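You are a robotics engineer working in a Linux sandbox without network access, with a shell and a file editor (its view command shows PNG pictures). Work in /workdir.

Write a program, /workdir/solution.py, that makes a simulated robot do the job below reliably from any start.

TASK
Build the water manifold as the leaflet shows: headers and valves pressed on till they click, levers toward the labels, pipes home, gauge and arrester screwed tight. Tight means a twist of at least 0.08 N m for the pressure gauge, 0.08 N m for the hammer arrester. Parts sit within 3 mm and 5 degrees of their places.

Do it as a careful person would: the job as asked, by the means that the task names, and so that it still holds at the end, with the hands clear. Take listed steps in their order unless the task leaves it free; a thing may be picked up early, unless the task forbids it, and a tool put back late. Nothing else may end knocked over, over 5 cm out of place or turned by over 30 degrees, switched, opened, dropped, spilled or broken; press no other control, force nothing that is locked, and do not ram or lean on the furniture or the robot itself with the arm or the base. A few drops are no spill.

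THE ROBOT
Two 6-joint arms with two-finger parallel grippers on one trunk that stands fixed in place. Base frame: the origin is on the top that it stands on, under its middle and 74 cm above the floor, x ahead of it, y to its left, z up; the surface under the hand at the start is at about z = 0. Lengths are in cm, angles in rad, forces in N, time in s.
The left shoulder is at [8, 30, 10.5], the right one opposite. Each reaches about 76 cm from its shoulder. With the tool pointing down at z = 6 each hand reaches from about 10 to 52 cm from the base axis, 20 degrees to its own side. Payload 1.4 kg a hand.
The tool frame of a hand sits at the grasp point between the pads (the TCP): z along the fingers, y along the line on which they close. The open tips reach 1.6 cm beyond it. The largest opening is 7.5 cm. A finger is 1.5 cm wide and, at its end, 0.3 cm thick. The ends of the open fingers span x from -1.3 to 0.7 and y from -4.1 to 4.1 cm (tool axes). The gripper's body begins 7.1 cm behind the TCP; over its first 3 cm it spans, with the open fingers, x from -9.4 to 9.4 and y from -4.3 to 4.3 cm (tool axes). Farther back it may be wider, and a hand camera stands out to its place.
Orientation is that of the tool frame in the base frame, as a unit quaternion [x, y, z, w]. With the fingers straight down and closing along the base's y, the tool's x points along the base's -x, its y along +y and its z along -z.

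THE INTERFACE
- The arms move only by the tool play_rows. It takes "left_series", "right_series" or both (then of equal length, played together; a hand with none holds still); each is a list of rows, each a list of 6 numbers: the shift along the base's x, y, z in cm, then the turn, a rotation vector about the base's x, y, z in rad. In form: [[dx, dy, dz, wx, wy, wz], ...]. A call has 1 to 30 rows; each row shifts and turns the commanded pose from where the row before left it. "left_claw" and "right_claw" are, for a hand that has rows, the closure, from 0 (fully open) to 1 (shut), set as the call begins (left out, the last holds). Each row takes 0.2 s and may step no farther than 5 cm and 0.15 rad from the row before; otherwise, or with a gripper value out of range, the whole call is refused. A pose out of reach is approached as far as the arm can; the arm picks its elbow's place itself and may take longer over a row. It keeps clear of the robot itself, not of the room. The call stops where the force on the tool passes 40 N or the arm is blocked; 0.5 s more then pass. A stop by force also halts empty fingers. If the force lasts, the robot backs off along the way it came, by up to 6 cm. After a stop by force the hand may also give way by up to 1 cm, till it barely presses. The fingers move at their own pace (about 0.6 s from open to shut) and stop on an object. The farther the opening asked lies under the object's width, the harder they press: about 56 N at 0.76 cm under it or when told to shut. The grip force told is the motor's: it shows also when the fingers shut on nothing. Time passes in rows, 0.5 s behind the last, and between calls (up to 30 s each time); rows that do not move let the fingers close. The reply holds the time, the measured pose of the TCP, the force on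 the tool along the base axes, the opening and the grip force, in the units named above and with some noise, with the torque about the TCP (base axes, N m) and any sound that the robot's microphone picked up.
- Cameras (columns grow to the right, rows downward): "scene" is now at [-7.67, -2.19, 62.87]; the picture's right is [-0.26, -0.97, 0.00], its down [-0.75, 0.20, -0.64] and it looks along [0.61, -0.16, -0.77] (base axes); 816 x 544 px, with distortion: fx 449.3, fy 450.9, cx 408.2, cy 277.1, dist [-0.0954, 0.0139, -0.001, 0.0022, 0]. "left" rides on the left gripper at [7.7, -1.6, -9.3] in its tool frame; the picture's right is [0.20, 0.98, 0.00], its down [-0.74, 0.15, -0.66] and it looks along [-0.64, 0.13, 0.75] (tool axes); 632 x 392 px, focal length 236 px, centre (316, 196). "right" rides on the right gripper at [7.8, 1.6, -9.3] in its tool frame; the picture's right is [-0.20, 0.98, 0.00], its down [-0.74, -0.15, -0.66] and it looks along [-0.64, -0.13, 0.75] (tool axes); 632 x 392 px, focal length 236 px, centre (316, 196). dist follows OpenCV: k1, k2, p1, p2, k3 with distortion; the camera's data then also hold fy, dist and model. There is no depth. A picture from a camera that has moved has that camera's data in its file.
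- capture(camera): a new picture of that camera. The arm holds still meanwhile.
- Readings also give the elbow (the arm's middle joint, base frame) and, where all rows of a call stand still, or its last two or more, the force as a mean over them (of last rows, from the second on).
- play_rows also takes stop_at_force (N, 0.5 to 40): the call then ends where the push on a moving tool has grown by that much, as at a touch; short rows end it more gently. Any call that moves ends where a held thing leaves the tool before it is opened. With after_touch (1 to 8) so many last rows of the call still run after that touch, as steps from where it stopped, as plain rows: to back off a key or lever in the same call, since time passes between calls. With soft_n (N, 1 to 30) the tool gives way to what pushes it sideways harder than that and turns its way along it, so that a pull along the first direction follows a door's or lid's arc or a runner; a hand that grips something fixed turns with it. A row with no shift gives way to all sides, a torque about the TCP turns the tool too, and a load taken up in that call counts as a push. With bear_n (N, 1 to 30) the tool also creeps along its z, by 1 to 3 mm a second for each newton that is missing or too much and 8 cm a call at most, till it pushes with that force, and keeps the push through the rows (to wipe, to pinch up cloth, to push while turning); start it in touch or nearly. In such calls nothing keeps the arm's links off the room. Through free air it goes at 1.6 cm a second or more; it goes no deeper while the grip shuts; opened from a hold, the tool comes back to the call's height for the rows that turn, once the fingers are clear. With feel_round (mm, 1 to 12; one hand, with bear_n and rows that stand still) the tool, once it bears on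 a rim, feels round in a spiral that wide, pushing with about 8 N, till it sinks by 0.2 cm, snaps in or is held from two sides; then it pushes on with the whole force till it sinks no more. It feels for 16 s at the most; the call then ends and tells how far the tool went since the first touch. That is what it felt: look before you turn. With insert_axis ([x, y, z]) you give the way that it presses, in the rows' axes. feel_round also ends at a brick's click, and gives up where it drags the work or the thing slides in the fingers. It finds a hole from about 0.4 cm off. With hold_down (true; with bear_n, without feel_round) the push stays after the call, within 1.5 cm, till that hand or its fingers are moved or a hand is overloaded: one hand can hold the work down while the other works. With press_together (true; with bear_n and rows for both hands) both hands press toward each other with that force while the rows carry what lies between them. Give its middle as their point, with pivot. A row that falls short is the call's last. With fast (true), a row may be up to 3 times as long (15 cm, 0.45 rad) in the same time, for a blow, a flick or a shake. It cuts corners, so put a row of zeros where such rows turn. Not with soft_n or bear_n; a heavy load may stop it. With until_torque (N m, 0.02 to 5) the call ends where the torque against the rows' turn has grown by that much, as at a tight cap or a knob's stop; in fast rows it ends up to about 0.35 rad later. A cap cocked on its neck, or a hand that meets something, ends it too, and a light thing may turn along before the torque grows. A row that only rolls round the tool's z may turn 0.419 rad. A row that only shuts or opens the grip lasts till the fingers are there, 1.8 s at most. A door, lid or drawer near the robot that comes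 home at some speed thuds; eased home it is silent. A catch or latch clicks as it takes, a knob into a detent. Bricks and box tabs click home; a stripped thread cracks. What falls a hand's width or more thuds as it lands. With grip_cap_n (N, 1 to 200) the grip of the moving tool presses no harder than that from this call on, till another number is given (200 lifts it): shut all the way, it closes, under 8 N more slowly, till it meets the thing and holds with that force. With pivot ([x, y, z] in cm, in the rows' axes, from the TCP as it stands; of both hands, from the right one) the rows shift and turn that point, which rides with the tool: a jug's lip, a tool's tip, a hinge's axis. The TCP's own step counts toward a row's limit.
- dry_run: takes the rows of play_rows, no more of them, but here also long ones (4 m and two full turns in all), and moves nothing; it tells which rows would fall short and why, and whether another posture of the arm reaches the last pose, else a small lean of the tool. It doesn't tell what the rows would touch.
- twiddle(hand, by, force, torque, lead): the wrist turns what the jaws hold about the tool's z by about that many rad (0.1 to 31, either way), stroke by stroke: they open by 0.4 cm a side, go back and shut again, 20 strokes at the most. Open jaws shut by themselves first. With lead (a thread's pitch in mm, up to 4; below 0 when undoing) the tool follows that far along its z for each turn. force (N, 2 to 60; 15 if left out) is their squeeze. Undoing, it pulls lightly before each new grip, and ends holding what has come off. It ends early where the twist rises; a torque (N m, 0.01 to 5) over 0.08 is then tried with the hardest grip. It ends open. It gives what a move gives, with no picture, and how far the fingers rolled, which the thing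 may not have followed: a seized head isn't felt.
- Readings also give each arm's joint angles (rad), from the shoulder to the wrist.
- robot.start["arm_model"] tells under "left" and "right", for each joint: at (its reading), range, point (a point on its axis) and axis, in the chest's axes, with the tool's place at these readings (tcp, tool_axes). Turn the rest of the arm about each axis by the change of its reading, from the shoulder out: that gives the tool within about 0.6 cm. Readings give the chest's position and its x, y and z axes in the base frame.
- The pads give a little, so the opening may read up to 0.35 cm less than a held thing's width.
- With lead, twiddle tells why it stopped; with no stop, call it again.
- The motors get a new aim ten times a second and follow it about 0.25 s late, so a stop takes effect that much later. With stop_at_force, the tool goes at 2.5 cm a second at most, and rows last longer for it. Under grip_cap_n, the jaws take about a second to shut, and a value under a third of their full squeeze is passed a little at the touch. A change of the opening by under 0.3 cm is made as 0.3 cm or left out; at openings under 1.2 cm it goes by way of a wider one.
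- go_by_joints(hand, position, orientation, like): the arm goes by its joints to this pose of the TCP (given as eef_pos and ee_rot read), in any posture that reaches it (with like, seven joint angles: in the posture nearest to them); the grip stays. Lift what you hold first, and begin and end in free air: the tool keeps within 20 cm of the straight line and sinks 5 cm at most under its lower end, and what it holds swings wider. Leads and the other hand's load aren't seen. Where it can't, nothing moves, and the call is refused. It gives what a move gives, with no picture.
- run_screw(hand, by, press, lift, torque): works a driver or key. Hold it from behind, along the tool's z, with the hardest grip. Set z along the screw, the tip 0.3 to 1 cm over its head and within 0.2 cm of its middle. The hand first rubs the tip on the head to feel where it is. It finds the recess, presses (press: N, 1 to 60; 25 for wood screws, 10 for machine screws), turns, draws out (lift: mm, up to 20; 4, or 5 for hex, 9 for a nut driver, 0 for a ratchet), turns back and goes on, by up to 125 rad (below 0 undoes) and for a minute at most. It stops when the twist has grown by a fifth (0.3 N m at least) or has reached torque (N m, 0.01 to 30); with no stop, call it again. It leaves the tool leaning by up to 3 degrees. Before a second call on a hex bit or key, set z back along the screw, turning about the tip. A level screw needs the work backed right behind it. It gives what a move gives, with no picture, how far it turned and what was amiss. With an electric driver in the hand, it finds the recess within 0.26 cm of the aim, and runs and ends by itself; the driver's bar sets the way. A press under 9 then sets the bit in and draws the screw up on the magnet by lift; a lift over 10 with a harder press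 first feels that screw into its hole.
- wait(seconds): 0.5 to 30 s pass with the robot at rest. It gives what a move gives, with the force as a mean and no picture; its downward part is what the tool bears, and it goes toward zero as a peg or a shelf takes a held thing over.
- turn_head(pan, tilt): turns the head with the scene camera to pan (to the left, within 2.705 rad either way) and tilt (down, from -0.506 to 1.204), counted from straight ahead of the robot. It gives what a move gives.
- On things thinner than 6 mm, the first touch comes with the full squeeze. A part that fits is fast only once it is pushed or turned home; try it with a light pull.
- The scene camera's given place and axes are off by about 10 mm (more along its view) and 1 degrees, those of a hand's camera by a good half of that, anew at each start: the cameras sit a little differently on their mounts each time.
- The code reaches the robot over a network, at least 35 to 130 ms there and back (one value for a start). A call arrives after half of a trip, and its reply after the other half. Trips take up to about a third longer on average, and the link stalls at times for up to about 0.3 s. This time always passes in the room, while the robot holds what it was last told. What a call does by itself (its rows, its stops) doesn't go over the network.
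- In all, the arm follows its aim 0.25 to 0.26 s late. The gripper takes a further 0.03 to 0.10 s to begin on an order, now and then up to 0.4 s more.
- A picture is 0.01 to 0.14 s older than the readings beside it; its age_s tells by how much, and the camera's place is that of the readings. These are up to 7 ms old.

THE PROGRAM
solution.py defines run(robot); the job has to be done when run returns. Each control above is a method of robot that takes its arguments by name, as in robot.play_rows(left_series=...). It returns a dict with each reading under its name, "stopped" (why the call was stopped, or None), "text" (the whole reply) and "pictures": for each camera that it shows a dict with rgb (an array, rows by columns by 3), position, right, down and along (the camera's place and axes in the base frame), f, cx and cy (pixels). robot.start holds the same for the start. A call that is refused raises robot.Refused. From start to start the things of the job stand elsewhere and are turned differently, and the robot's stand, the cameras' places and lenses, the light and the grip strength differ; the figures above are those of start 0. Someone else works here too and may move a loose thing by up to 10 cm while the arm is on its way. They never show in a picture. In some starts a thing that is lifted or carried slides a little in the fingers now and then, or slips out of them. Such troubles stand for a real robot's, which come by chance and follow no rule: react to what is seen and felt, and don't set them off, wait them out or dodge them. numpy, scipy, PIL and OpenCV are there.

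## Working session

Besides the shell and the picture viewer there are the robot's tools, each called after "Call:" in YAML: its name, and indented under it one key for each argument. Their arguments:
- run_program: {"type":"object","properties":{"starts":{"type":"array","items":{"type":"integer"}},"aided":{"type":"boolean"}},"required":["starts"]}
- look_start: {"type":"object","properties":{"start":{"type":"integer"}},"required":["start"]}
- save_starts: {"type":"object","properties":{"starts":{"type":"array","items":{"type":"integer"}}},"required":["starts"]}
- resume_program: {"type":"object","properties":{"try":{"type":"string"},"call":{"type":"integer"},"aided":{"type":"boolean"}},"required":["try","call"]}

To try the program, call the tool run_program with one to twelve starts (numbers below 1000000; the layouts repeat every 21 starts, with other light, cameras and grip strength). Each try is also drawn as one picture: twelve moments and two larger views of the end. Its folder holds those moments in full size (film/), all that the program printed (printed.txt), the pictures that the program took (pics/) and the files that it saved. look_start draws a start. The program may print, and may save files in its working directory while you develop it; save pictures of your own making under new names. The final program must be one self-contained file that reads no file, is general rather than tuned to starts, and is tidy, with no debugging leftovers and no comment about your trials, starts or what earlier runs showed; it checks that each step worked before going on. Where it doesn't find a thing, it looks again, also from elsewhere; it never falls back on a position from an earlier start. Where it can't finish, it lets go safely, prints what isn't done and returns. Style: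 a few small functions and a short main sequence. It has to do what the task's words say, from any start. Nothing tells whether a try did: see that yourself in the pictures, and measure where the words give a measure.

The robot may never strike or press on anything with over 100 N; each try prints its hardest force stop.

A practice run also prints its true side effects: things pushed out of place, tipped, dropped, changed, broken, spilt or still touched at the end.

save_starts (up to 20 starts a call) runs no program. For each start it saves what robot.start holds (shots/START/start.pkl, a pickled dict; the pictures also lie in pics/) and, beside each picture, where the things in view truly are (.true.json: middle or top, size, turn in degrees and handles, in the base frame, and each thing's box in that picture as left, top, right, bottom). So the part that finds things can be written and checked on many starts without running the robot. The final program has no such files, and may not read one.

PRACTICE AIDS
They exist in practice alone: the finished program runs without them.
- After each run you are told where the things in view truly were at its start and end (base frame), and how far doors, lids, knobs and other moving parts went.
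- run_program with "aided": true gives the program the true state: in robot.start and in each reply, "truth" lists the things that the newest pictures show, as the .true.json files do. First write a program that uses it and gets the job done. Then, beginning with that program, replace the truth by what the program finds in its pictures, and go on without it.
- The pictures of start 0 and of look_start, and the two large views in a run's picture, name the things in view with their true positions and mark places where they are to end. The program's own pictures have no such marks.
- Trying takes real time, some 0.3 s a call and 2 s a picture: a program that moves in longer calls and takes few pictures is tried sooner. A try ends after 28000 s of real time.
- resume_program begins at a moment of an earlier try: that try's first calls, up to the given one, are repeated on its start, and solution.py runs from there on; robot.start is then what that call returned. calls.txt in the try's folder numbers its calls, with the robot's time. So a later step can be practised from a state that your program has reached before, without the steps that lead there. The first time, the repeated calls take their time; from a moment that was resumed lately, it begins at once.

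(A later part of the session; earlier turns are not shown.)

View /workdir/v/leaf.png

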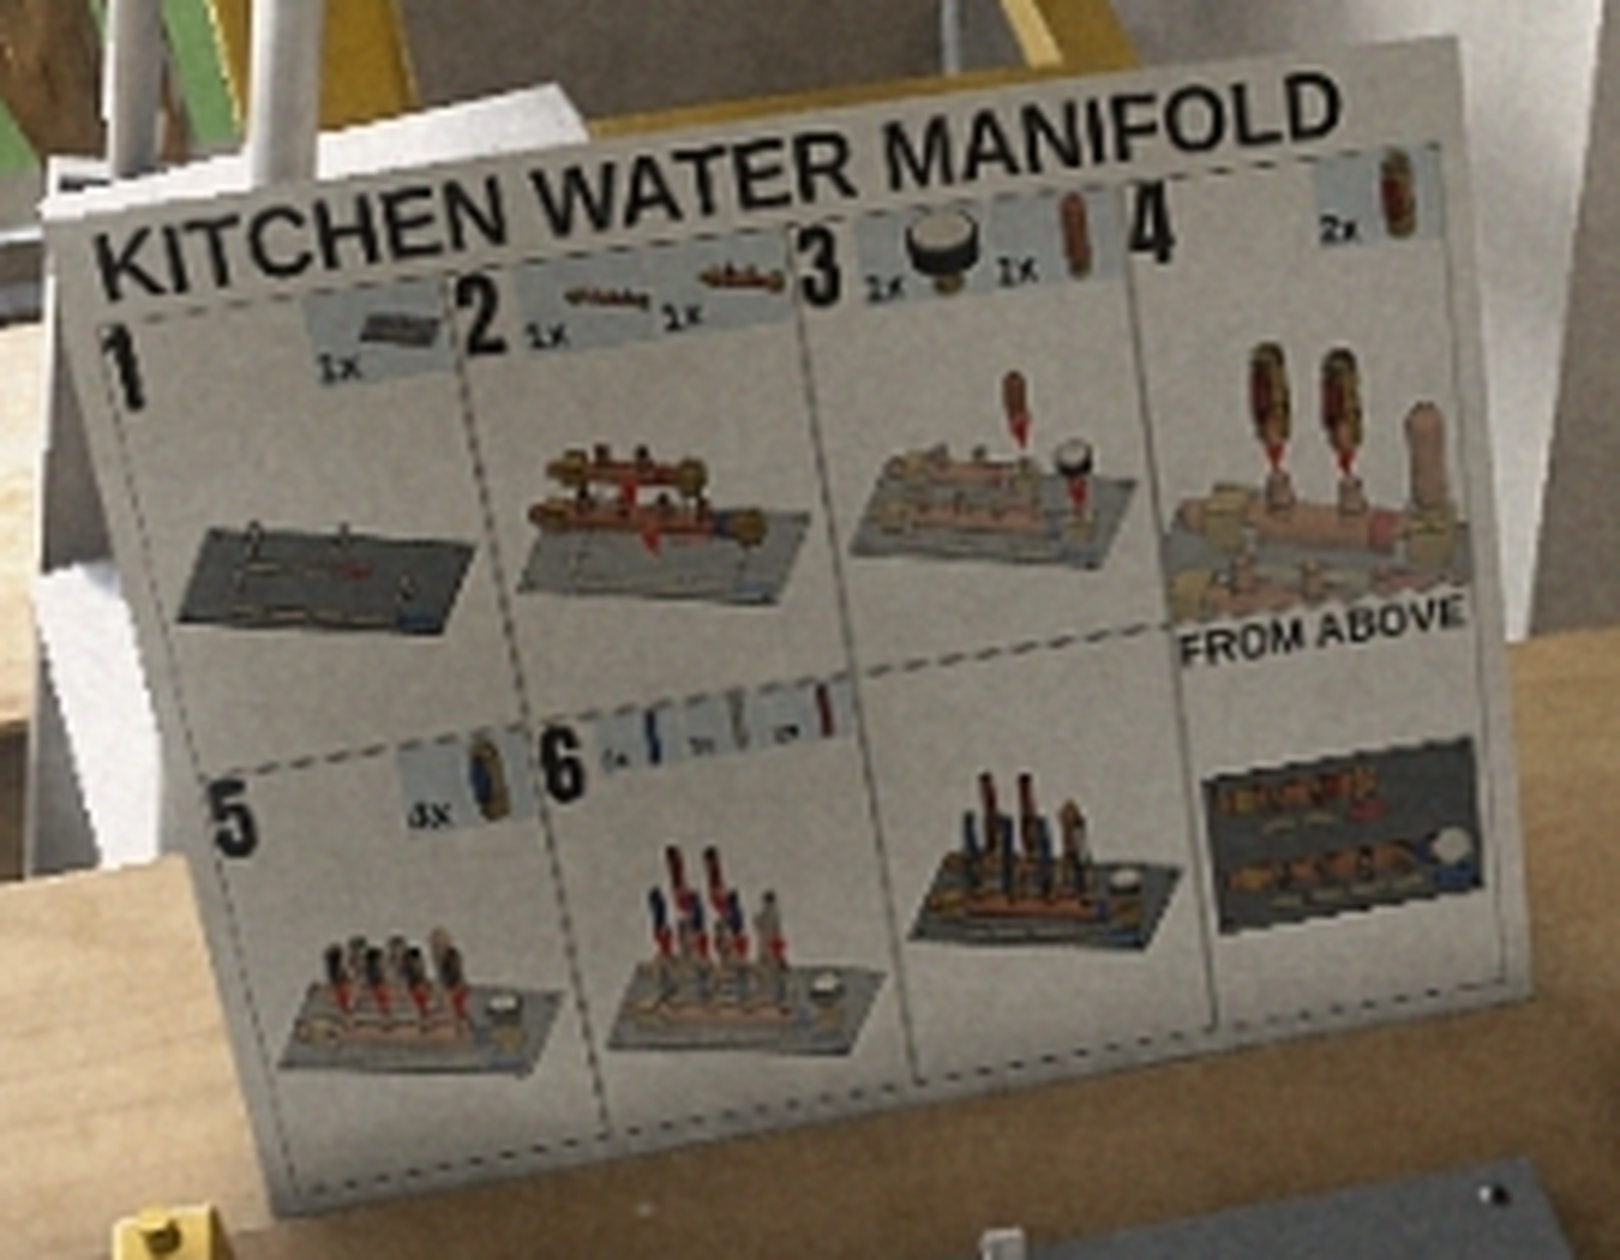

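View /workdir/v/m8.png

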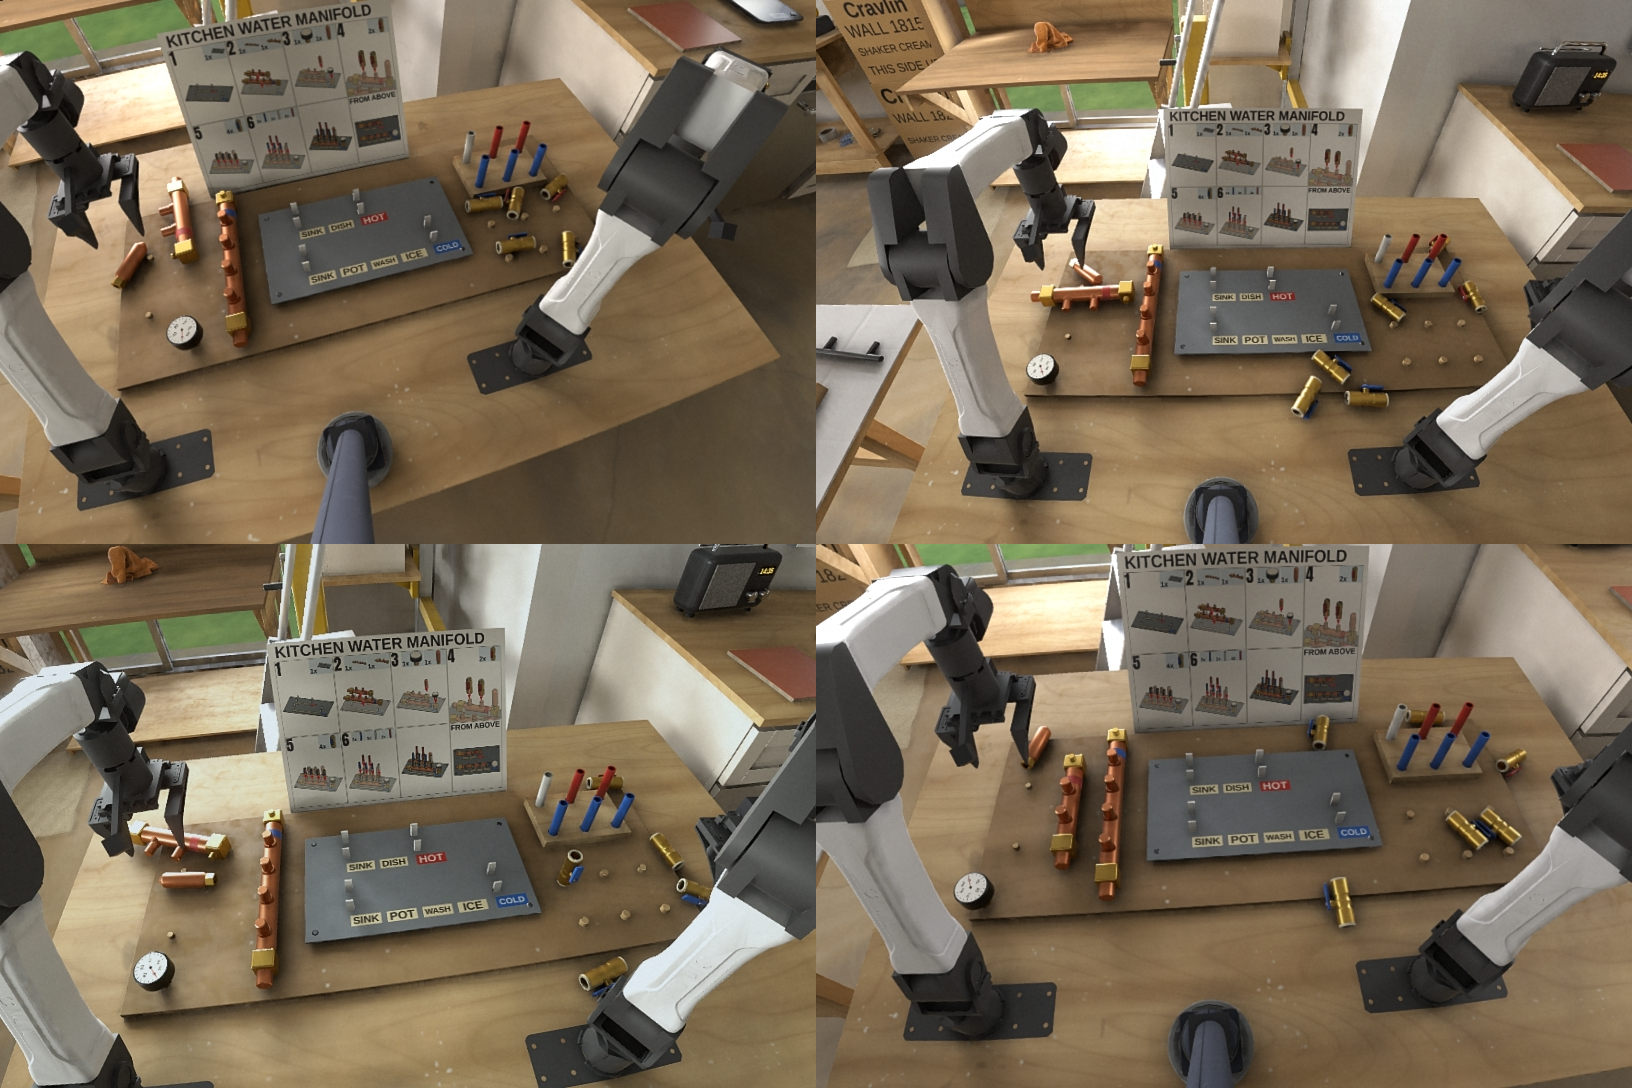

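View /workdir/v/m12.png

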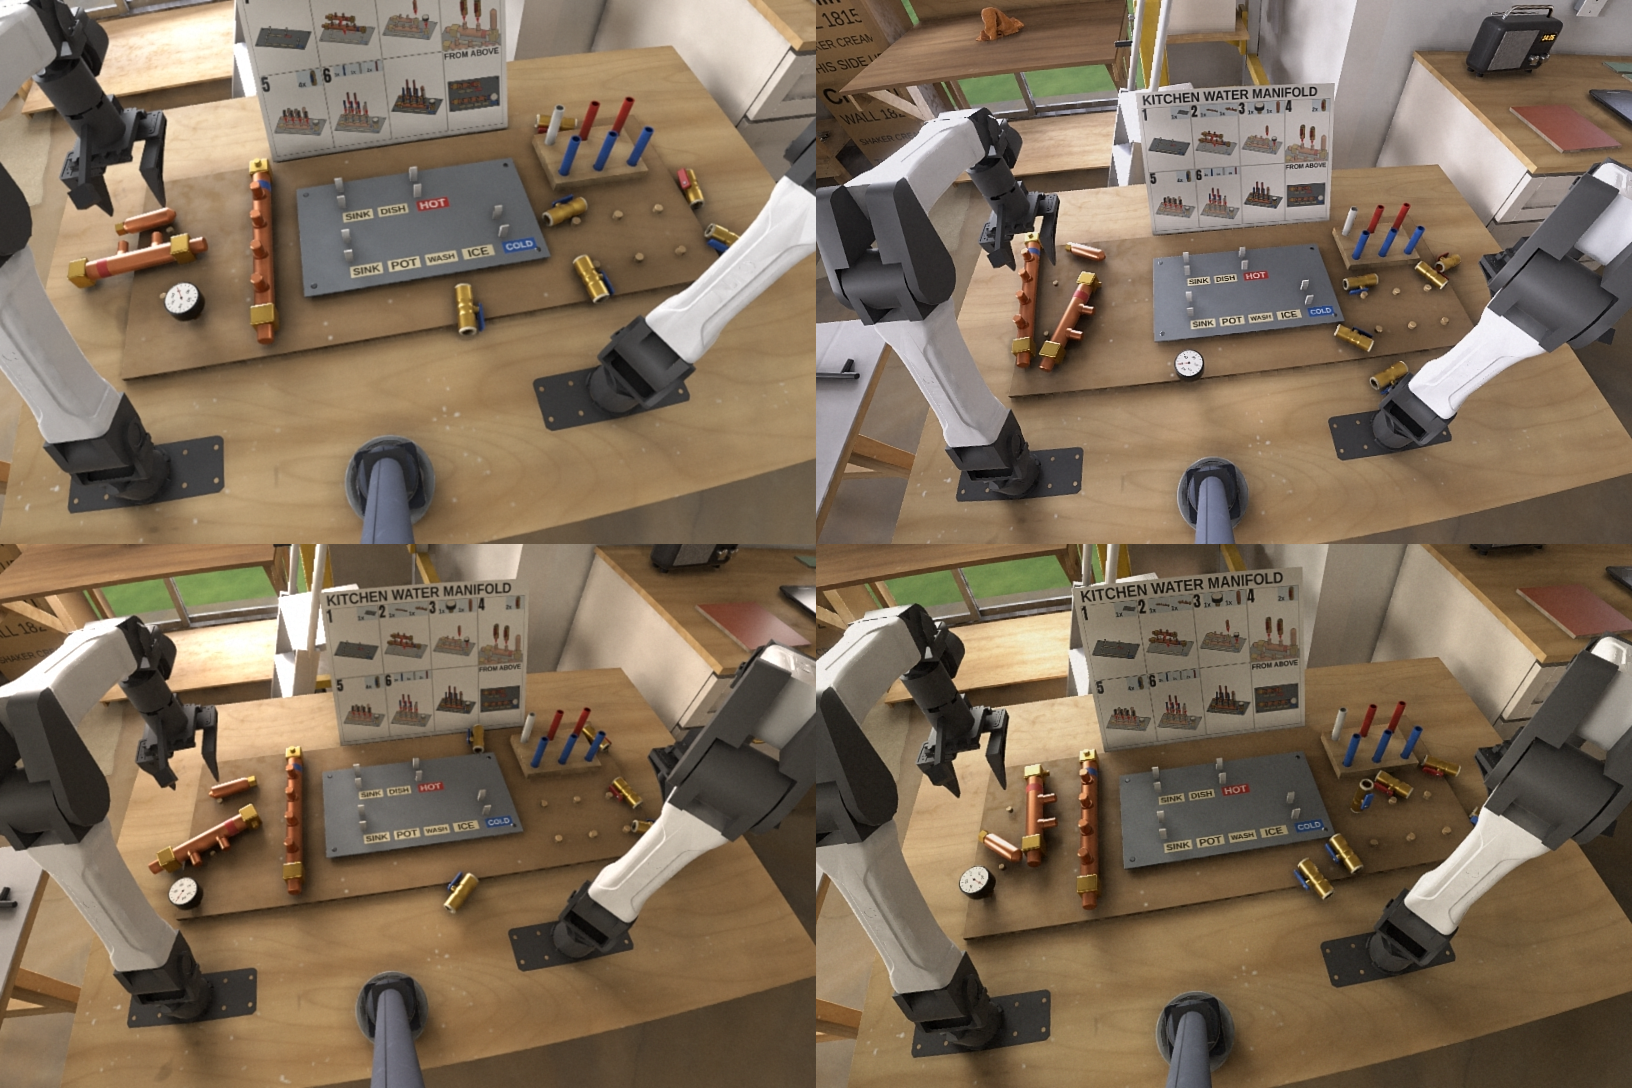

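View /workdir/v/m4.png

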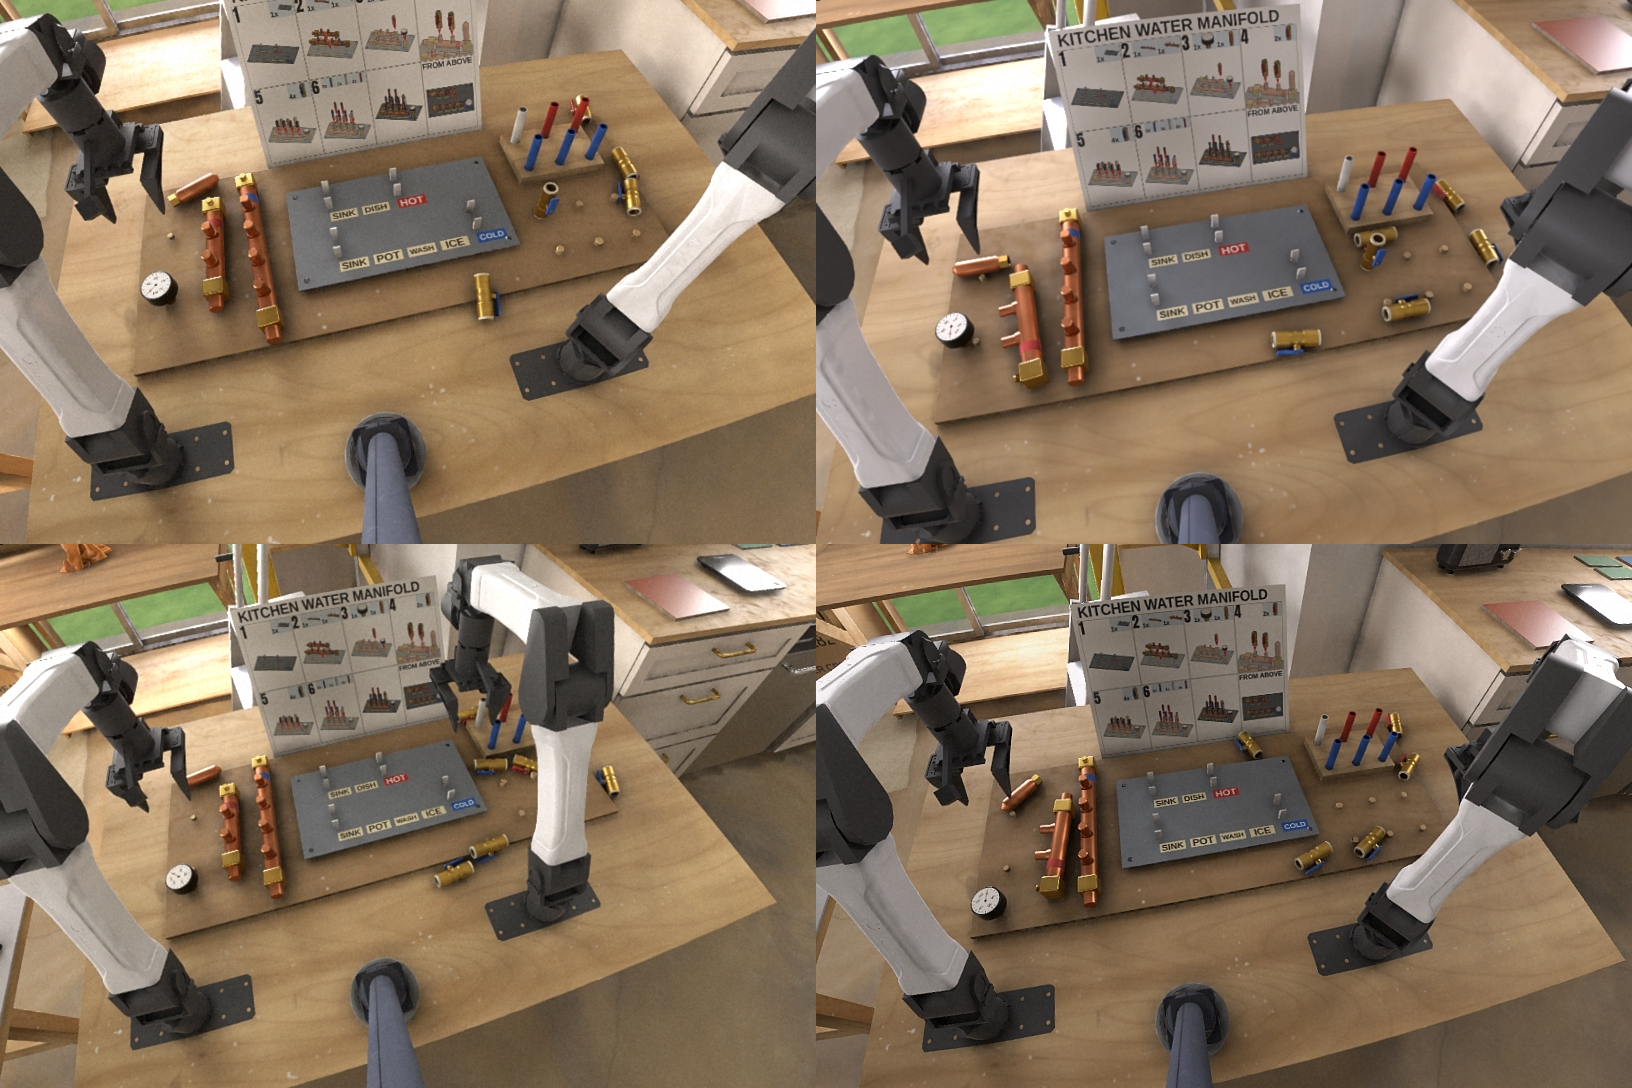

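Call:
save_starts:
  starts: [20,21,22,23,24,25,26,27,28,29,30,31,32,33,34,35,36,37,38,39]

```text
shots/20: start.pkl, pics/000_scene.true.json, pics/000_right.true.json, pics/000_left.true.json
shots/21: start.pkl, pics/000_scene.true.json, pics/000_right.true.json, pics/000_left.true.json
shots/22: start.pkl, pics/000_scene.true.json, pics/000_right.true.json, pics/000_left.true.json
shots/23: start.pkl, pics/000_scene.true.json, pics/000_right.true.json, pics/000_left.true.json
shots/24: start.pkl, pics/000_scene.true.json, pics/000_right.true.json, pics/000_left.true.json
shots/25: start.pkl, pics/000_scene.true.json, pics/000_right.true.json, pics/000_left.true.json
shots/26: start.pkl, pics/000_scene.true.json, pics/000_right.true.json, pics/000_left.true.json
shots/27: start.pkl, pics/000_scene.true.json, pics/000_right.true.json, pics/000_left.true.json
shots/28: start.pkl, pics/000_scene.true.json, pics/000_right.true.json, pics/000_left.true.json
shots/29: start.pkl, pics/000_scene.true.json, pics/000_right.true.json, pics/000_left.true.json
shots/30: start.pkl, pics/000_scene.true.json, pics/000_right.true.json, pics/000_left.true.json
shots/31: start.pkl, pics/000_scene.true.json, pics/000_right.true.json, pics/000_left.true.json
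shots/32: start.pkl, pics/000_scene.true.json, pics/000_right.true.json, pics/000_left.true.json
shots/33: start.pkl, pics/000_scene.true.json, pics/000_right.true.json, pics/000_left.true.json
shots/34: start.pkl, pics/000_scene.true.json, pics/000_right.true.json, pics/000_left.true.json
shots/35: start.pkl, pics/000_scene.true.json, pics/000_right.true.json, pics/000_left.true.json
shots/36: start.pkl, pics/000_scene.true.json, pics/000_right.true.json, pics/000_left.true.json
shots/37: start.pkl, pics/000_scene.true.json, pics/000_right.true.json, pics/000_left.true.json
shots/38: start.pkl, pics/000_scene.true.json, pics/000_right.true.json, pics/000_left.true.json
shots/39: start.pkl, pics/000_scene.true.json, pics/000_right.true.json, pics/000_left.true.json
```

```bash
cd /workdir; python3 -c "
import json,pickle
for s in [20,21,22,23,34]:
    seen={}
    for c in ['scene','left','right']:
        for t in json.load(open(f'shots/{s}/pics/000_{c}.true.json'))['things']:
            seen[(t['name'],tuple(t['centre']))]=t
    d=pickle.load(open(f'shots/{s}/start.pkl','rb'))
    print('---',s,d['left_eef_pos'],d['right_eef_pos'],d['head pan, tilt'], d['pictures']['scene']['position'])
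    for k in sorted(seen):
        t=seen[k]
        if 'pipe' in t['name']: continue
        print('  ',t['name'],t['centre'],t['yaw'],t['tilt'],t['foot_top_z'])
for s in range(40):
    d=pickle.load(open(f'shots/{s}/start.pkl','rb'))
    p=d['pictures']
    print(s, p['scene']['f'],p['scene']['fy'],p['scene']['cx'],p['scene']['cy'],p['scene']['dist'],p['left']['f'],p['right']['f'],p['left']['rgb'].shape,p['scene']['rgb'].shape, d['chest position'])
"; which gcc g++ cc clang; pip list 2>/dev/null; free -g
```

```text
--- 20 [39.86, 29.26, 11.58] [17.23, -53.13, 12.18] [-0.209, 0.939] [-7.96 -1.71 62.39]
   blue lever valve [20.4, -21.0, 2.0] -171.0 90 [0.4, 3.5]
   blue lever valve [25.5, -45.2, 2.0] -137.0 90 [0.4, 3.5]
   blue lever valve [28.0, -54.4, 1.9] -150.0 78 [-0.1, 3.8]
   blue lever valve [31.3, -34.0, 4.3] -90.0 0 [0.9, 7.7]
   cold water header [36.1, 13.5, 3.7] 0.0 0 [0.9, 6.5]
   hammer arrester [52.6, 26.1, 2.1] -129.0 90 [0.7, 3.6]
   hot water header [47.6, 33.6, 2.1] -125.0 103 [-0.6, 4.9]
   pressure gauge [11.0, 2.7, 2.3] -34.0 180 [0.0, 4.6]
   red lever valve [34.7, -47.9, 2.0] 165.0 90 [0.4, 3.5]
   red lever valve [37.9, -54.8, 1.8] -123.0 77 [-0.6, 4.2]
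--- 21 [39.87, 29.31, 11.58] [18.0, -52.62, 12.18] [-0.272, 1.026] [-8.7  -2.04 61.71]
   blue lever valve [14.7, -55.0, 1.1] 141.0 90 [-0.5, 2.6]
   blue lever valve [16.9, -18.8, 1.6] -99.0 99 [-0.5, 3.7]
   blue lever valve [21.6, -54.6, 1.7] -124.0 81 [-0.1, 3.6]
   blue lever valve [31.3, -34.0, 4.3] -90.0 0 [0.9, 7.7]
   cold water header [36.1, 13.5, 3.7] 0.0 0 [0.9, 6.5]
   hammer arrester [40.2, 27.1, 2.2] -16.0 90 [0.6, 3.7]
   hot water header [36.1, 20.5, 3.7] 0.0 0 [0.9, 6.5]
   pressure gauge [22.3, 29.5, 3.2] -96.0 0 [0.9, 5.5]
   red lever valve [34.4, -41.4, 2.0] -19.0 90 [0.4, 3.5]
   red lever valve [40.3, -55.6, 1.7] -135.0 79 [-0.5, 3.9]
--- 22 [39.98, 29.29, 11.61] [17.24, -53.2, 12.21] [-0.295, 0.976] [-8.39 -2.32 62.11]
   blue lever valve [14.4, -19.5, 1.1] -106.0 90 [-0.5, 2.6]
   blue lever valve [14.5, -53.8, 1.1] -149.0 90 [-0.5, 2.6]
   blue lever valve [24.8, -50.6, 2.0] 62.0 90 [0.4, 3.5]
   blue lever valve [47.4, -30.9, 2.0] -87.0 90 [0.4, 3.5]
   cold water header [36.1, 13.5, 3.7] 0.0 0 [0.9, 6.5]
   hammer arrester [47.3, 31.3, 2.2] -50.0 90 [0.4, 3.9]
   hot water header [36.1, 20.5, 3.7] 0.0 0 [0.9, 6.5]
   pressure gauge [23.2, 28.1, 3.2] 112.0 0 [0.9, 5.5]
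   red lever valve [33.8, -42.4, 2.0] 133.0 90 [0.4, 3.5]
   red lever valve [47.1, -57.5, 1.3] -42.0 90 [-0.3, 2.9]
--- 23 [39.92, 29.27, 11.62] [18.8, -62.91, 11.65] [-0.15, 1.049] [-8.69 -1.1  61.53]
   blue lever valve [16.8, -53.6, 1.1] -12.0 90 [-0.5, 2.6]
   blue lever valve [16.9, -21.3, 1.6] -166.0 100 [-0.5, 3.8]
   blue lever valve [30.6, -37.4, 2.0] 66.0 90 [0.4, 3.5]
   blue lever valve [31.3, -34.0, 4.3] -90.0 0 [0.9, 7.7]
   cold water header [36.1, 13.5, 3.7] 0.0 0 [0.9, 6.5]
   hammer arrester [39.0, 32.2, 2.2] 81.0 90 [0.8, 3.5]
   hot water header [46.1, 19.1, 2.5] 5.0 90 [0.9, 4.1]
   pressure gauge [27.5, 25.8, 3.2] -90.0 0 [0.9, 5.5]
   red lever valve [37.7, -55.2, 1.7] -135.0 78 [-0.5, 4.0]
   red lever valve [45.6, -52.5, 2.0] -104.0 90 [0.4, 3.5]
--- 34 [39.91, 29.22, 11.59] [16.42, -53.33, 12.2] [-0.209, 0.922] [-7.84 -1.72 62.53]
   blue lever valve [14.4, -32.9, 1.1] -160.0 90 [-0.5, 2.6]
   blue lever valve [18.9, -56.4, 1.1] -120.0 90 [-0.5, 2.6]
   blue lever valve [22.9, -28.7, 2.0] -38.0 90 [0.4, 3.5]
   blue lever valve [34.2, -34.0, 2.0] -176.0 90 [0.4, 3.5]
   cold water header [39.5, 33.3, 3.7] 7.0 0 [0.9, 6.5]
   hammer arrester [49.6, 22.7, 2.2] 154.0 90 [0.4, 3.9]
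   hot water header [32.0, 22.9, 2.5] -18.0 90 [0.9, 4.1]
   pressure gauge [19.7, 1.8, 3.2] -135.0 0 [0.9, 5.5]
   red lever valve [34.8, -50.4, 2.0] -61.0 90 [0.4, 3.5]
   red lever valve [37.8, -55.2, 1.7] -29.0 101 [-0.3, 3.8]
0 449.3 450.9 408.2 277.1 [-0.0954  0.0139 -0.001   0.0022  0.    ] 235.7 235.7 (392, 632, 3) (544, 816, 3) [-0.0, -0.01, 10.5]
1 462.9 464.6 408.2 277.1 [-0.0954  0.0139 -0.001   0.0022  0.    ] 235.7 235.7 (392, 632, 3) (544, 816, 3) [0.01, 0.0, 10.5]
2 382.2 383.6 408.2 277.1 [-0.0954  0.0139 -0.001   0.0022  0.    ] 235.7 235.7 (392, 632, 3) (544, 816, 3) [0.0, -0.0, 10.49]
3 479.0 480.7 408.2 277.1 [-0.0954  0.0139 -0.001   0.0022  0.    ] 235.7 235.7 (392, 632, 3) (544, 816, 3) [0.0, 0.01, 10.49]
4 441.0 442.6 408.2 277.1 [-0.0954  0.0139 -0.001   0.0022  0.    ] 235.7 235.7 (392, 632, 3) (544, 816, 3) [0.02, 0.01, 10.5]
5 468.2 470.0 408.2 277.1 [-0.0954  0.0139 -0.001   0.0022  0.    ] 235.7 235.7 (392, 632, 3) (544, 816, 3) [0.01, -0.01, 10.49]
6 376.0 377.4 408.2 277.1 [-0.0954  0.0139 -0.001   0.0022  0.    ] 235.7 235.7 (392, 632, 3) (544, 816, 3) [0.01, 0.0, 10.51]
7 388.2 389.6 408.2 277.1 [-0.0954  0.0139 -0.001   0.0022  0.    ] 235.7 235.7 (392, 632, 3) (544, 816, 3) [-0.01, 0.0, 10.5]
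8 411.6 413.1 408.2 277.1 [-0.0954  0.0139 -0.001   0.0022  0.    ] 235.7 235.7 (392, 632, 3) (544, 816, 3) [-0.03, -0.01, 10.49]
9 380.8 382.2 408.2 277.1 [-0.0954  0.0139 -0.001   0.0022  0.    ] 235.7 235.7 (392, 632, 3) (544, 816, 3) [-0.0, 0.0, 10.52]
10 448.2 449.8 408.2 277.1 [-0.0954  0.0139 -0.001   0.0022  0.    ] 235.7 235.7 (392, 632, 3) (544, 816, 3) [0.01, -0.01, 10.47]
11 465.6 467.3 408.2 277.1 [-0.0954  0.0139 -0.001   0.0022  0.    ] 235.7 235.7 (392, 632, 3) (544, 816, 3) [-0.0, -0.0, 10.5]
12 481.7 483.5 408.2 277.1 [-0.0954  0.0139 -0.001   0.0022  0.    ] 235.7 235.7 (392, 632, 3) (544, 816, 3) [0.0, -0.02, 10.5]
13 372.7 374.0 408.2 277.1 [-0.0954  0.0139 -0.001   0.0022  0.    ] 235.7 235.7 (392, 632, 3) (544, 816, 3) [0.01, 0.01, 10.5]
14 394.1 395.5 408.2 277.1 [-0.0954  0.0139 -0.001   0.0022  0.    ] 235.7 235.7 (392, 632, 3) (544, 816, 3) [-0.02, 0.0, 10.5]
15 419.8 421.4 408.2 277.1 [-0.0954  0.0139 -0.001   0.0022  0.    ] 235.7 235.7 (392, 632, 3) (544, 816, 3) [-0.01, 0.01, 10.5]
16 473.3 475.1 408.2 277.1 [-0.0954  0.0139 -0.001   0.0022  0.    ] 235.7 235.7 (392, 632, 3) (544, 816, 3) [-0.01, -0.01, 10.51]
17 395.3 396.8 408.2 277.1 [-0.0954  0.0139 -0.001   0.0022  0.    ] 235.7 235.7 (392, 632, 3) (544, 816, 3) [0.0, 0.0, 10.51]
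18 416.4 417.9 408.2 277.1 [-0.0954  0.0139 -0.001   0.0022  0.    ] 235.7 235.7 (392, 632, 3) (544, 816, 3) [-0.0, -0.02, 10.49]
19 396.4 397.9 408.2 277.1 [-0.0954  0.0139 -0.001   0.0022  0.    ] 235.7 235.7 (392, 632, 3) (544, 816, 3) [-0.01, 0.0, 10.49]
20 411.3 412.8 408.2 277.1 [-0.0954  0.0139 -0.001   0.0022  0.    ] 235.7 235.7 (392, 632, 3) (544, 816, 3) [0.02, 0.0, 10.5]
21 412.8 414.3 408.2 277.1 [-0.0954  0.0139 -0.001   0.0022  0.    ] 235.7 235.7 (392, 632, 3) (544, 816, 3) [0.0, 0.0, 10.51]
22 425.8 427.4 408.2 277.1 [-0.0954  0.0139 -0.001   0.0022  0.    ] 235.7 235.7 (392, 632, 3) (544, 816, 3) [0.01, 0.02, 10.5]
23 375.5 376.8 408.2 277.1 [-0.0954  0.0139 -0.001   0.0022  0.    ] 235.7 235.7 (392, 632, 3) (544, 816, 3) [-0.02, -0.01, 10.48]
24 395.0 396.5 408.2 277.1 [-0.0954  0.0139 -0.001   0.0022  0.    ] 235.7 235.7 (392, 632, 3) (544, 816, 3) [-0.01, 0.0, 10.51]
25 416.9 418.4 408.2 277.1 [-0.0954  0.0139 -0.001   0.0022  0.    ] 235.7 235.7 (392, 632, 3) (544, 816, 3) [0.0, 0.0, 10.52]
26 433.0 434.6 408.2 277.1 [-0.0954  0.0139 -0.001   0.0022  0.    ] 235.7 235.7 (392, 632, 3) (544, 816, 3) [0.0, 0.0, 10.51]
27 432.9 434.5 408.2 277.1 [-0.0954  0.0139 -0.001   0.0022  0.    ] 235.7 235.7 (392, 632, 3) (544, 816, 3) [0.01, -0.01, 10.48]
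28 394.6 396.0 408.2 277.1 [-0.0954  0.0139 -0.001   0.0022  0.    ] 235.7 235.7 (392, 632, 3) (544, 816, 3) [0.0, 0.0, 10.5]
29 411.3 412.8 408.2 277.1 [-0.0954  0.0139 -0.001   0.0022  0.    ] 235.7 235.7 (392, 632, 3) (544, 816, 3) [0.0, -0.0, 10.49]
30 441.2 442.9 408.2 277.1 [-0.0954  0.0139 -0.001   0.0022  0.    ] 235.7 235.7 (392, 632, 3) (544, 816, 3) [0.01, 0.01, 10.5]
31 420.0 421.5 408.2 277.1 [-0.0954  0.0139 -0.001   0.0022  0.    ] 235.7 235.7 (392, 632, 3) (544, 816, 3) [-0.01, 0.01, 10.51]
32 380.3 381.7 408.2 277.1 [-0.0954  0.0139 -0.001   0.0022  0.    ] 235.7 235.7 (392, 632, 3) (544, 816, 3) [-0.0, -0.0, 10.49]
33 380.0 381.4 408.2 277.1 [-0.0954  0.0139 -0.001   0.0022  0.    ] 235.7 235.7 (392, 632, 3) (544, 816, 3) [0.01, -0.01, 10.49]
34 371.6 373.0 408.2 277.1 [-0.0954  0.0139 -0.001   0.0022  0.    ] 235.7 235.7 (392, 632, 3) (544, 816, 3) [0.01, -0.01, 10.48]
35 432.5 434.1 408.2 277.1 [-0.0954  0.0139 -0.001   0.0022  0.    ] 235.7 235.7 (392, 632, 3) (544, 816, 3) [-0.01, -0.01, 10.49]
36 462.3 464.0 408.2 277.1 [-0.0954  0.0139 -0.001   0.0022  0.    ] 235.7 235.7 (392, 632, 3) (544, 816, 3) [-0.0, -0.01, 10.52]
37 404.0 405.5 408.2 277.1 [-0.0954  0.0139 -0.001   0.0022  0.    ] 235.7 235.7 (392, 632, 3) (544, 816, 3) [-0.0, -0.01, 10.51]
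38 450.6 452.3 408.2 277.1 [-0.0954  0.0139 -0.001   0.0022  0.    ] 235.7 235.7 (392, 632, 3) (544, 816, 3) [-0.0, -0.0, 10.51]
39 399.7 401.2 408.2 277.1 [-0.0954  0.0139 -0.001   0.0022  0.    ] 235.7 235.7 (392, 632, 3) (544, 816, 3) [-0.01, -0.0, 10.5]
               total        used        free      shared  buff/cache   available
Mem:               3           0           3           0           0           3
Swap:              0           0           0which: no gcc in (/usr/local/sbin:/usr/local/bin:/usr/sbin:/usr/bin:/sbin:/bin)
which: no g++ in (/usr/local/sbin:/usr/local/bin:/usr/sbin:/usr/bin:/sbin:/bin)
which: no cc in (/usr/local/sbin:/usr/local/bin:/usr/sbin:/usr/bin:/sbin:/bin)
which: no clang in (/usr/local/sbin:/usr/local/bin:/usr/sbin:/usr/bin:/sbin:/bin)
```

```bash
mkdir -p /workdir/dev; cd /workdir; cat > dev/kin0.py <<'EOF'
import pickle, numpy as np
from scipy.spatial.transform import Rotation as Rot
np.set_printoptions(precision=3, suppress=True, linewidth=150)
def fk_all(m,q):
    T=np.eye(4); out=[]
    for i in range(7):
        a=np.array(m['axis'][i]); p=np.array(m['point'][i])
        if np.linalg.norm(a)<.5: continue
        a=a/np.linalg.norm(a)
        out.append((T[:3,:3]@p+T[:3,3],T[:3,:3]@a))
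        R=Rot.from_rotvec(a*(q[i]-m['at'][i])).as_matrix()
        E=np.eye(4);E[:3,:3]=R;E[:3,3]=p-R@p
        T=T@E
    M=np.eye(4);M[:3,:3]=np.array(m['tool_axes']).T;M[:3,3]=m['tcp']
    return out,T@M
for s in [0,1,2,6]:
    d=pickle.load(open(f'shots/{s}/start.pkl','rb'))
    for h in ['left','right']:
        o,T=fk_all(d['arm_model'][h],[0,0,0,np.pi/2,np.pi/2,np.pi/2,0])
        print(s,h); 
        if s==0:
            for p,a in o: print(p,a)
        print(T[:3].ravel())
        T=np.eye(4);T[:3,:3]=Rot.from_quat(d[h+'_ee_rot']).as_matrix();T[:3,3]=d[h+'_eef_pos']
        p=d['pictures'][h]
        print(' cam',T[:3,:3].T@(p['position']-T[:3,3]),T[:3,:3].T@p['right'],T[:3,:3].T@p['down'],T[:3,:3].T@p['along'])
EOF
python3 dev/kin0.py
```

```text
0 left
[ 6.   30.   -4.09] [ 0.  0. -1.]
[ 8.    29.997  0.   ] [-0.  1.  0.]
[ 7.999 30.001 26.406] [-0.  1.  0.]
[32.502 29.997 32.399] [-0.  1.  0.]
[36.449 30.001 25.002] [ 1.  0. -0.]
[32.502 30.007 21.468] [0. 0. 1.]
[-1.    -0.    -0.    28.096 -0.     1.    -0.    29.999  0.    -0.    -1.     8.37 ]
 cam [ 7.711 -1.547 -9.415] [0.205 0.979 0.   ] [-0.737  0.154 -0.658] [-0.644  0.134  0.753]
0 right
[  6.   -30.    -4.09] [0. 0. 1.]
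[  8.004 -29.995   0.   ] [-0.  1.  0.]
[  8.003 -29.996  26.402] [-0.  1.  0.]
[ 32.501 -29.993  32.405] [-0.  1. -0.]
[ 36.448 -29.994  25.003] [-1. -0. -0.]
[ 32.496 -29.995  21.479] [ 0.  0. -1.]
[ -1.     -0.      0.     28.1    -0.      1.      0.    -30.001  -0.      0.     -1.      8.372]
 cam [ 7.703  1.595 -9.294] [-0.203  0.979 -0.001] [-0.738 -0.154 -0.657] [-0.643 -0.132  0.754]
1 left
[-1.    -0.    -0.    28.094 -0.     1.    -0.    29.996  0.    -0.    -1.     8.373]
 cam [ 7.693 -1.672 -9.404] [0.204 0.979 0.   ] [-0.739  0.154 -0.656] [-0.642  0.134  0.755]
1 right
[ -1.     -0.      0.     28.097  -0.      1.      0.    -29.995  -0.      0.     -1.      8.38 ]
 cam [ 7.738  1.574 -9.32 ] [-0.201  0.98   0.001] [-0.738 -0.151 -0.657] [-0.644 -0.133  0.754]
2 left
[-1.    -0.    -0.    28.094 -0.     1.    -0.    30.001  0.    -0.    -1.     8.374]
 cam [ 7.71  -1.662 -9.418] [ 0.2    0.98  -0.001] [-0.741  0.151 -0.655] [-0.641  0.132  0.756]
2 right
[ -1.     -0.      0.     28.102  -0.      1.      0.    -29.999  -0.      0.     -1.      8.374]
 cam [ 7.723  1.577 -9.299] [-0.206  0.979  0.002] [-0.739 -0.154 -0.655] [-0.641 -0.136  0.755]
6 left
[-1.    -0.    -0.    28.095 -0.     1.     0.    29.998  0.     0.    -1.     8.374]
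 cam [ 7.784 -1.524 -9.447] [0.201 0.98  0.001] [-0.739  0.152 -0.656] [-0.643  0.131  0.755]
6 right
[ -1.      0.      0.     28.096   0.      1.      0.    -29.993  -0.      0.     -1.      8.375]
 cam [ 7.747  1.636 -9.317] [-0.203  0.979  0.002] [-0.739 -0.151 -0.656] [-0.642 -0.135  0.755]
```

```bash
cd /workdir; cat > dev/kin.py <<'EOF'
import numpy as np
from scipy.spatial.transform import Rotation as Rot

SIDE = {"left": -1.0, "right": 1.0}
Q_LOW = np.array([-2.583, -1.536, 0.035, -1.536, 0.035, -2.059])
Q_HIGH = np.array([3.019, 2.059, 3.054, 1.536, 3.107, 2.059])
UPPER, FORE, FORE_BEND = 26.4, float(np.hypot(24.5, 6.0)), float(np.arctan2(6.0, 24.5))
DOWN = np.diag([-1.0, 1.0, -1.0])
EX, EY, EZ = np.eye(3)


def unit(v):
    v = np.asarray(v, float)
    return v / (np.linalg.norm(v) + 1e-12)


def rot(v):
    v = np.asarray(v, float)
    a = np.linalg.norm(v)
    if a < 1e-12:
        return np.eye(3)
    x, y, z = v / a
    K = np.array([[0, -z, y], [z, 0, -x], [-y, x, 0]])
    return np.eye(3) + np.sin(a) * K + (1 - np.cos(a)) * K @ K


def rotvec(R):
    return Rot.from_matrix(R).as_rotvec()


def pose(R=np.eye(3), p=(0, 0, 0)):
    T = np.eye(4)
    T[:3, :3], T[:3, 3] = R, p
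    return T


def inv(T):
    return pose(T[:3, :3].T, -T[:3, :3].T @ T[:3, 3])


def apply(T, pts):
    return np.asarray(pts, float) @ T[:3, :3].T + T[:3, 3]


def fk_links(hand, q):
    s = SIDE[hand]
    R1 = rot(EZ * s * q[0])
    shoulder = np.array([6.0, -30 * s, 10.5]) + R1 @ (2 * EX)
    elbow = shoulder + R1 @ rot(EY * q[1]) @ (UPPER * EZ)
    j4 = elbow + R1 @ rot(EY * (q[1] + q[2] - FORE_BEND)) @ (FORE * EZ)
    R4 = R1 @ rot(EY * (q[1] + q[2] + q[3] - np.pi))
    wrist = j4 - 7.4 * R4[:, 2]
    R = R4 @ rot(-EX * s * (q[4] - np.pi / 2)) @ rot(-EZ * s * q[5]) @ DOWN
    return pose(R, wrist + R @ (4.4, 0, 16.63)), (shoulder, elbow, j4, wrist)


def fk(hand, q):
    return fk_links(hand, q)[0]


def ik(hand, T):
    s = SIDE[hand]
    w = apply(T, (-4.4, 0, -16.63)) - (6.0, -30 * s, 10.5)
    yaw = np.arctan2(w[1], w[0])
    M = rot(-EZ * yaw) @ T[:3, :3] @ DOWN
    pitch, side, roll = np.arctan2(M[0, 2], M[2, 2]), -np.arcsin(np.clip(M[1, 2], -1, 1)), np.arctan2(M[1, 0], M[1, 1])
    u, v = np.hypot(w[0], w[1]) - 2 + 7.4 * np.sin(pitch), w[2] + 7.4 * np.cos(pitch)
    c = (u * u + v * v - UPPER ** 2 - FORE ** 2) / (2 * UPPER * FORE)
    if abs(c) >= 1:
        return None
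    bend = np.arccos(c)
    q2 = np.arctan2(u, v) - np.arctan2(FORE * np.sin(bend), UPPER + FORE * c)
    q3 = bend + FORE_BEND
    return np.array([s * yaw, q2, q3, pitch + np.pi - q2 - q3, np.pi / 2 - s * side, -s * roll])


def margin(q):
    if q is None:
        return -9.0
    return min((q - Q_LOW).min(), (Q_HIGH - q).min(), q[2] - FORE_BEND - 0.15)


def tool(p, z=(0, 0, -1), x=(-1, 0, 0)):
    z = unit(z)
    x = unit(np.asarray(x, float) - z * np.dot(x, z))
    return pose(np.column_stack([x, np.cross(z, x), z]), p)
EOF
cat > dev/t1.py <<'EOF'
import sys; sys.path.insert(0,'dev')
from kin import *
import pickle
np.set_printoptions(precision=3, suppress=True, linewidth=150)
for s in [0,2]:
    d=pickle.load(open(f'shots/{s}/start.pkl','rb'))
    for h in ['left','right']:
        q=np.delete(d[h+'_joint angles'],2)
        T=fk(h,q); print(T[:3,3],d[h+'_eef_pos'],Rot.from_matrix(T[:3,:3]).as_quat(),d[h+'_ee_rot'],ik(h,T)-q)
rng=np.random.default_rng(0)
for i in range(5):
    q=np.array([0,.4,1.4,.5,1.57,0])+rng.uniform(-.7,.7,6)
    print(ik('left',fk('left',q))-q,ik('right',fk('right',q))-q)
for p in [(31,-8,4),(41,-4,4),(41,0,10),(31,0,10),(31,0,17),(41,-3,17),(47.8,-47,8),(53.6,-51.7,2),(47,-57.5,1.3),(14.4,-32.9,1.1)]:
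  for t in [0,15,30,45]:
    d=unit(np.array([p[0]-6,p[1]+30,0])); a=np.radians(t)
    T=tool(p,d*np.sin(a)-EZ*np.cos(a),-d); q=ik('right',T); print(p,t,q,round(margin(q),2))
EOF
python3 dev/t1.py
```

```text
[39.888 29.308 11.505] [39.85, 29.28, 11.54] [-0.004  1.    -0.009 -0.001] [-0.004, 1.0, -0.01, -0.001] [-0. -0.  0.  0.  0. -0.]
[ 17.972 -52.593  12.196] [17.97, -52.58, 12.2] [ 0.008  1.     0.012 -0.01 ] [0.008, 1.0, 0.011, -0.01] [ 0. -0.  0.  0.  0.  0.]
[39.908 29.278 11.576] [39.91, 29.28, 11.62] [-0.003  1.    -0.009 -0.   ] [-0.003, 1.0, -0.01, 0.0] [-0.  0. -0.  0.  0. -0.]
[ 18.759 -62.952  11.631] [18.8, -62.92, 11.66] [ 0.011  1.     0.002 -0.002] [0.011, 1.0, 0.003, -0.002] [ 0. -0.  0. -0.  0.  0.]
[-0.  0. -0.  0.  0.  0.] [-0.  0. -0.  0.  0.  0.]
[ 0.  0. -0.  0.  0.  0.] [ 0.  0. -0.  0.  0.  0.]
[ 0. -0.  0.  0.  0. -0.] [ 0. -0.  0.  0.  0. -0.]
[ 0. -0.  0. -0.  0. -0.] [ 0. -0.  0. -0.  0. -0.]
[0. 0. 0. 0. 0. 0.] [0. 0. 0. 0. 0. 0.]
(31, -8, 4) 0 [ 0.722  0.442  1.623  1.077  1.571 -0.   ] 0.46
(31, -8, 4) 15 [0.722 0.206 1.927 0.746 1.571 0.   ] 0.79
(31, -8, 4) 30 [ 0.722 -0.004  2.218  0.404  1.571  0.   ] 0.84
(31, -8, 4) 45 [ 0.722 -0.173  2.498  0.031  1.571 -0.   ] 0.56
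(41, -4, 4) 0 [0.639 0.908 0.852 1.382 1.571 0.   ] 0.15
(41, -4, 4) 15 [ 0.639  0.592  1.38   0.907  1.571 -0.   ] 0.63
(41, -4, 4) 30 [ 0.639  0.369  1.77   0.479  1.571 -0.   ] 1.06
(41, -4, 4) 45 [ 0.639  0.215  2.1    0.041  1.571 -0.   ] 0.95
(41, 0, 10) 0 None -9.0
(41, 0, 10) 15 [ 0.709  0.709  0.95   1.221  1.571 -0.   ] 0.32
(41, 0, 10) 30 [0.709 0.418 1.457 0.743 1.571 0.   ] 0.79
(41, 0, 10) 45 [0.709 0.22  1.838 0.298 1.571 0.   ] 1.22
(31, 0, 10) 0 [0.876 0.67  1.029 1.443 1.571 0.   ] 0.09
(31, 0, 10) 15 [0.876 0.383 1.453 1.044 1.571 0.   ] 0.49
(31, 0, 10) 30 [0.876 0.148 1.807 0.664 1.571 0.   ] 0.87
(31, 0, 10) 45 [ 0.876 -0.043  2.126  0.273  1.571  0.   ] 0.93
(31, 0, 17) 0 [0.876 0.863 0.389 1.889 1.571 0.   ] -0.35
(31, 0, 17) 15 [0.876 0.421 1.12  1.34  1.571 0.   ] 0.2
(31, 0, 17) 30 [0.876 0.146 1.53  0.942 1.571 0.   ] 0.59
(31, 0, 17) 45 [ 0.876 -0.078  1.878  0.556  1.571  0.   ] 0.98
(41, -3, 17) 0 None -9.0
(41, -3, 17) 15 [ 0.657  0.732  0.619  1.529  1.571 -0.   ] 0.01
(41, -3, 17) 30 [ 0.657  0.357  1.263  0.998  1.571 -0.   ] 0.54
(41, -3, 17) 45 [ 0.657  0.118  1.678  0.561  1.571 -0.   ] 0.98
(47.8, -47, 8) 0 None -9.0
(47.8, -47, 8) 15 [-0.386  0.648  1.13   1.101  1.571  0.   ] 0.44
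(47.8, -47, 8) 30 [-0.386  0.389  1.578  0.651  1.571  0.   ] 0.89
(47.8, -47, 8) 45 [-0.386  0.206  1.938  0.213  1.571  0.   ] 1.12
(53.6, -51.7, 2) 0 None -9.0
(53.6, -51.7, 2) 15 [-0.428  1.087  0.581  1.211  1.571  0.   ] 0.19
(53.6, -51.7, 2) 30 [-0.428  0.722  1.301  0.595  1.571  0.   ] 0.91
(53.6, -51.7, 2) 45 [-0.428  0.546  1.714  0.096  1.571 -0.   ] 1.32
(47, -57.5, 1.3) 0 None -9.0
(47, -57.5, 1.3) 15 [-0.591  0.874  1.009  0.997  1.571 -0.   ] 0.54
(47, -57.5, 1.3) 30 [-0.591  0.612  1.513  0.493  1.571 -0.   ] 1.04
(47, -57.5, 1.3) 45 [-0.591  0.46   1.881  0.015  1.571 -0.   ] 1.17
(14.4, -32.9, 1.1) 0 [-0.332 -0.489  2.651  0.979  1.571  0.   ] 0.4
(14.4, -32.9, 1.1) 15 [-0.332 -0.873  2.764  0.989  1.571  0.   ] 0.29
(14.4, -32.9, 1.1) 30 [-0.332 -1.317  2.847  1.088  1.571  0.   ] 0.21
(14.4, -32.9, 1.1) 45 [-0.332 -1.811  2.883  1.284  1.571  0.   ] -0.28
```

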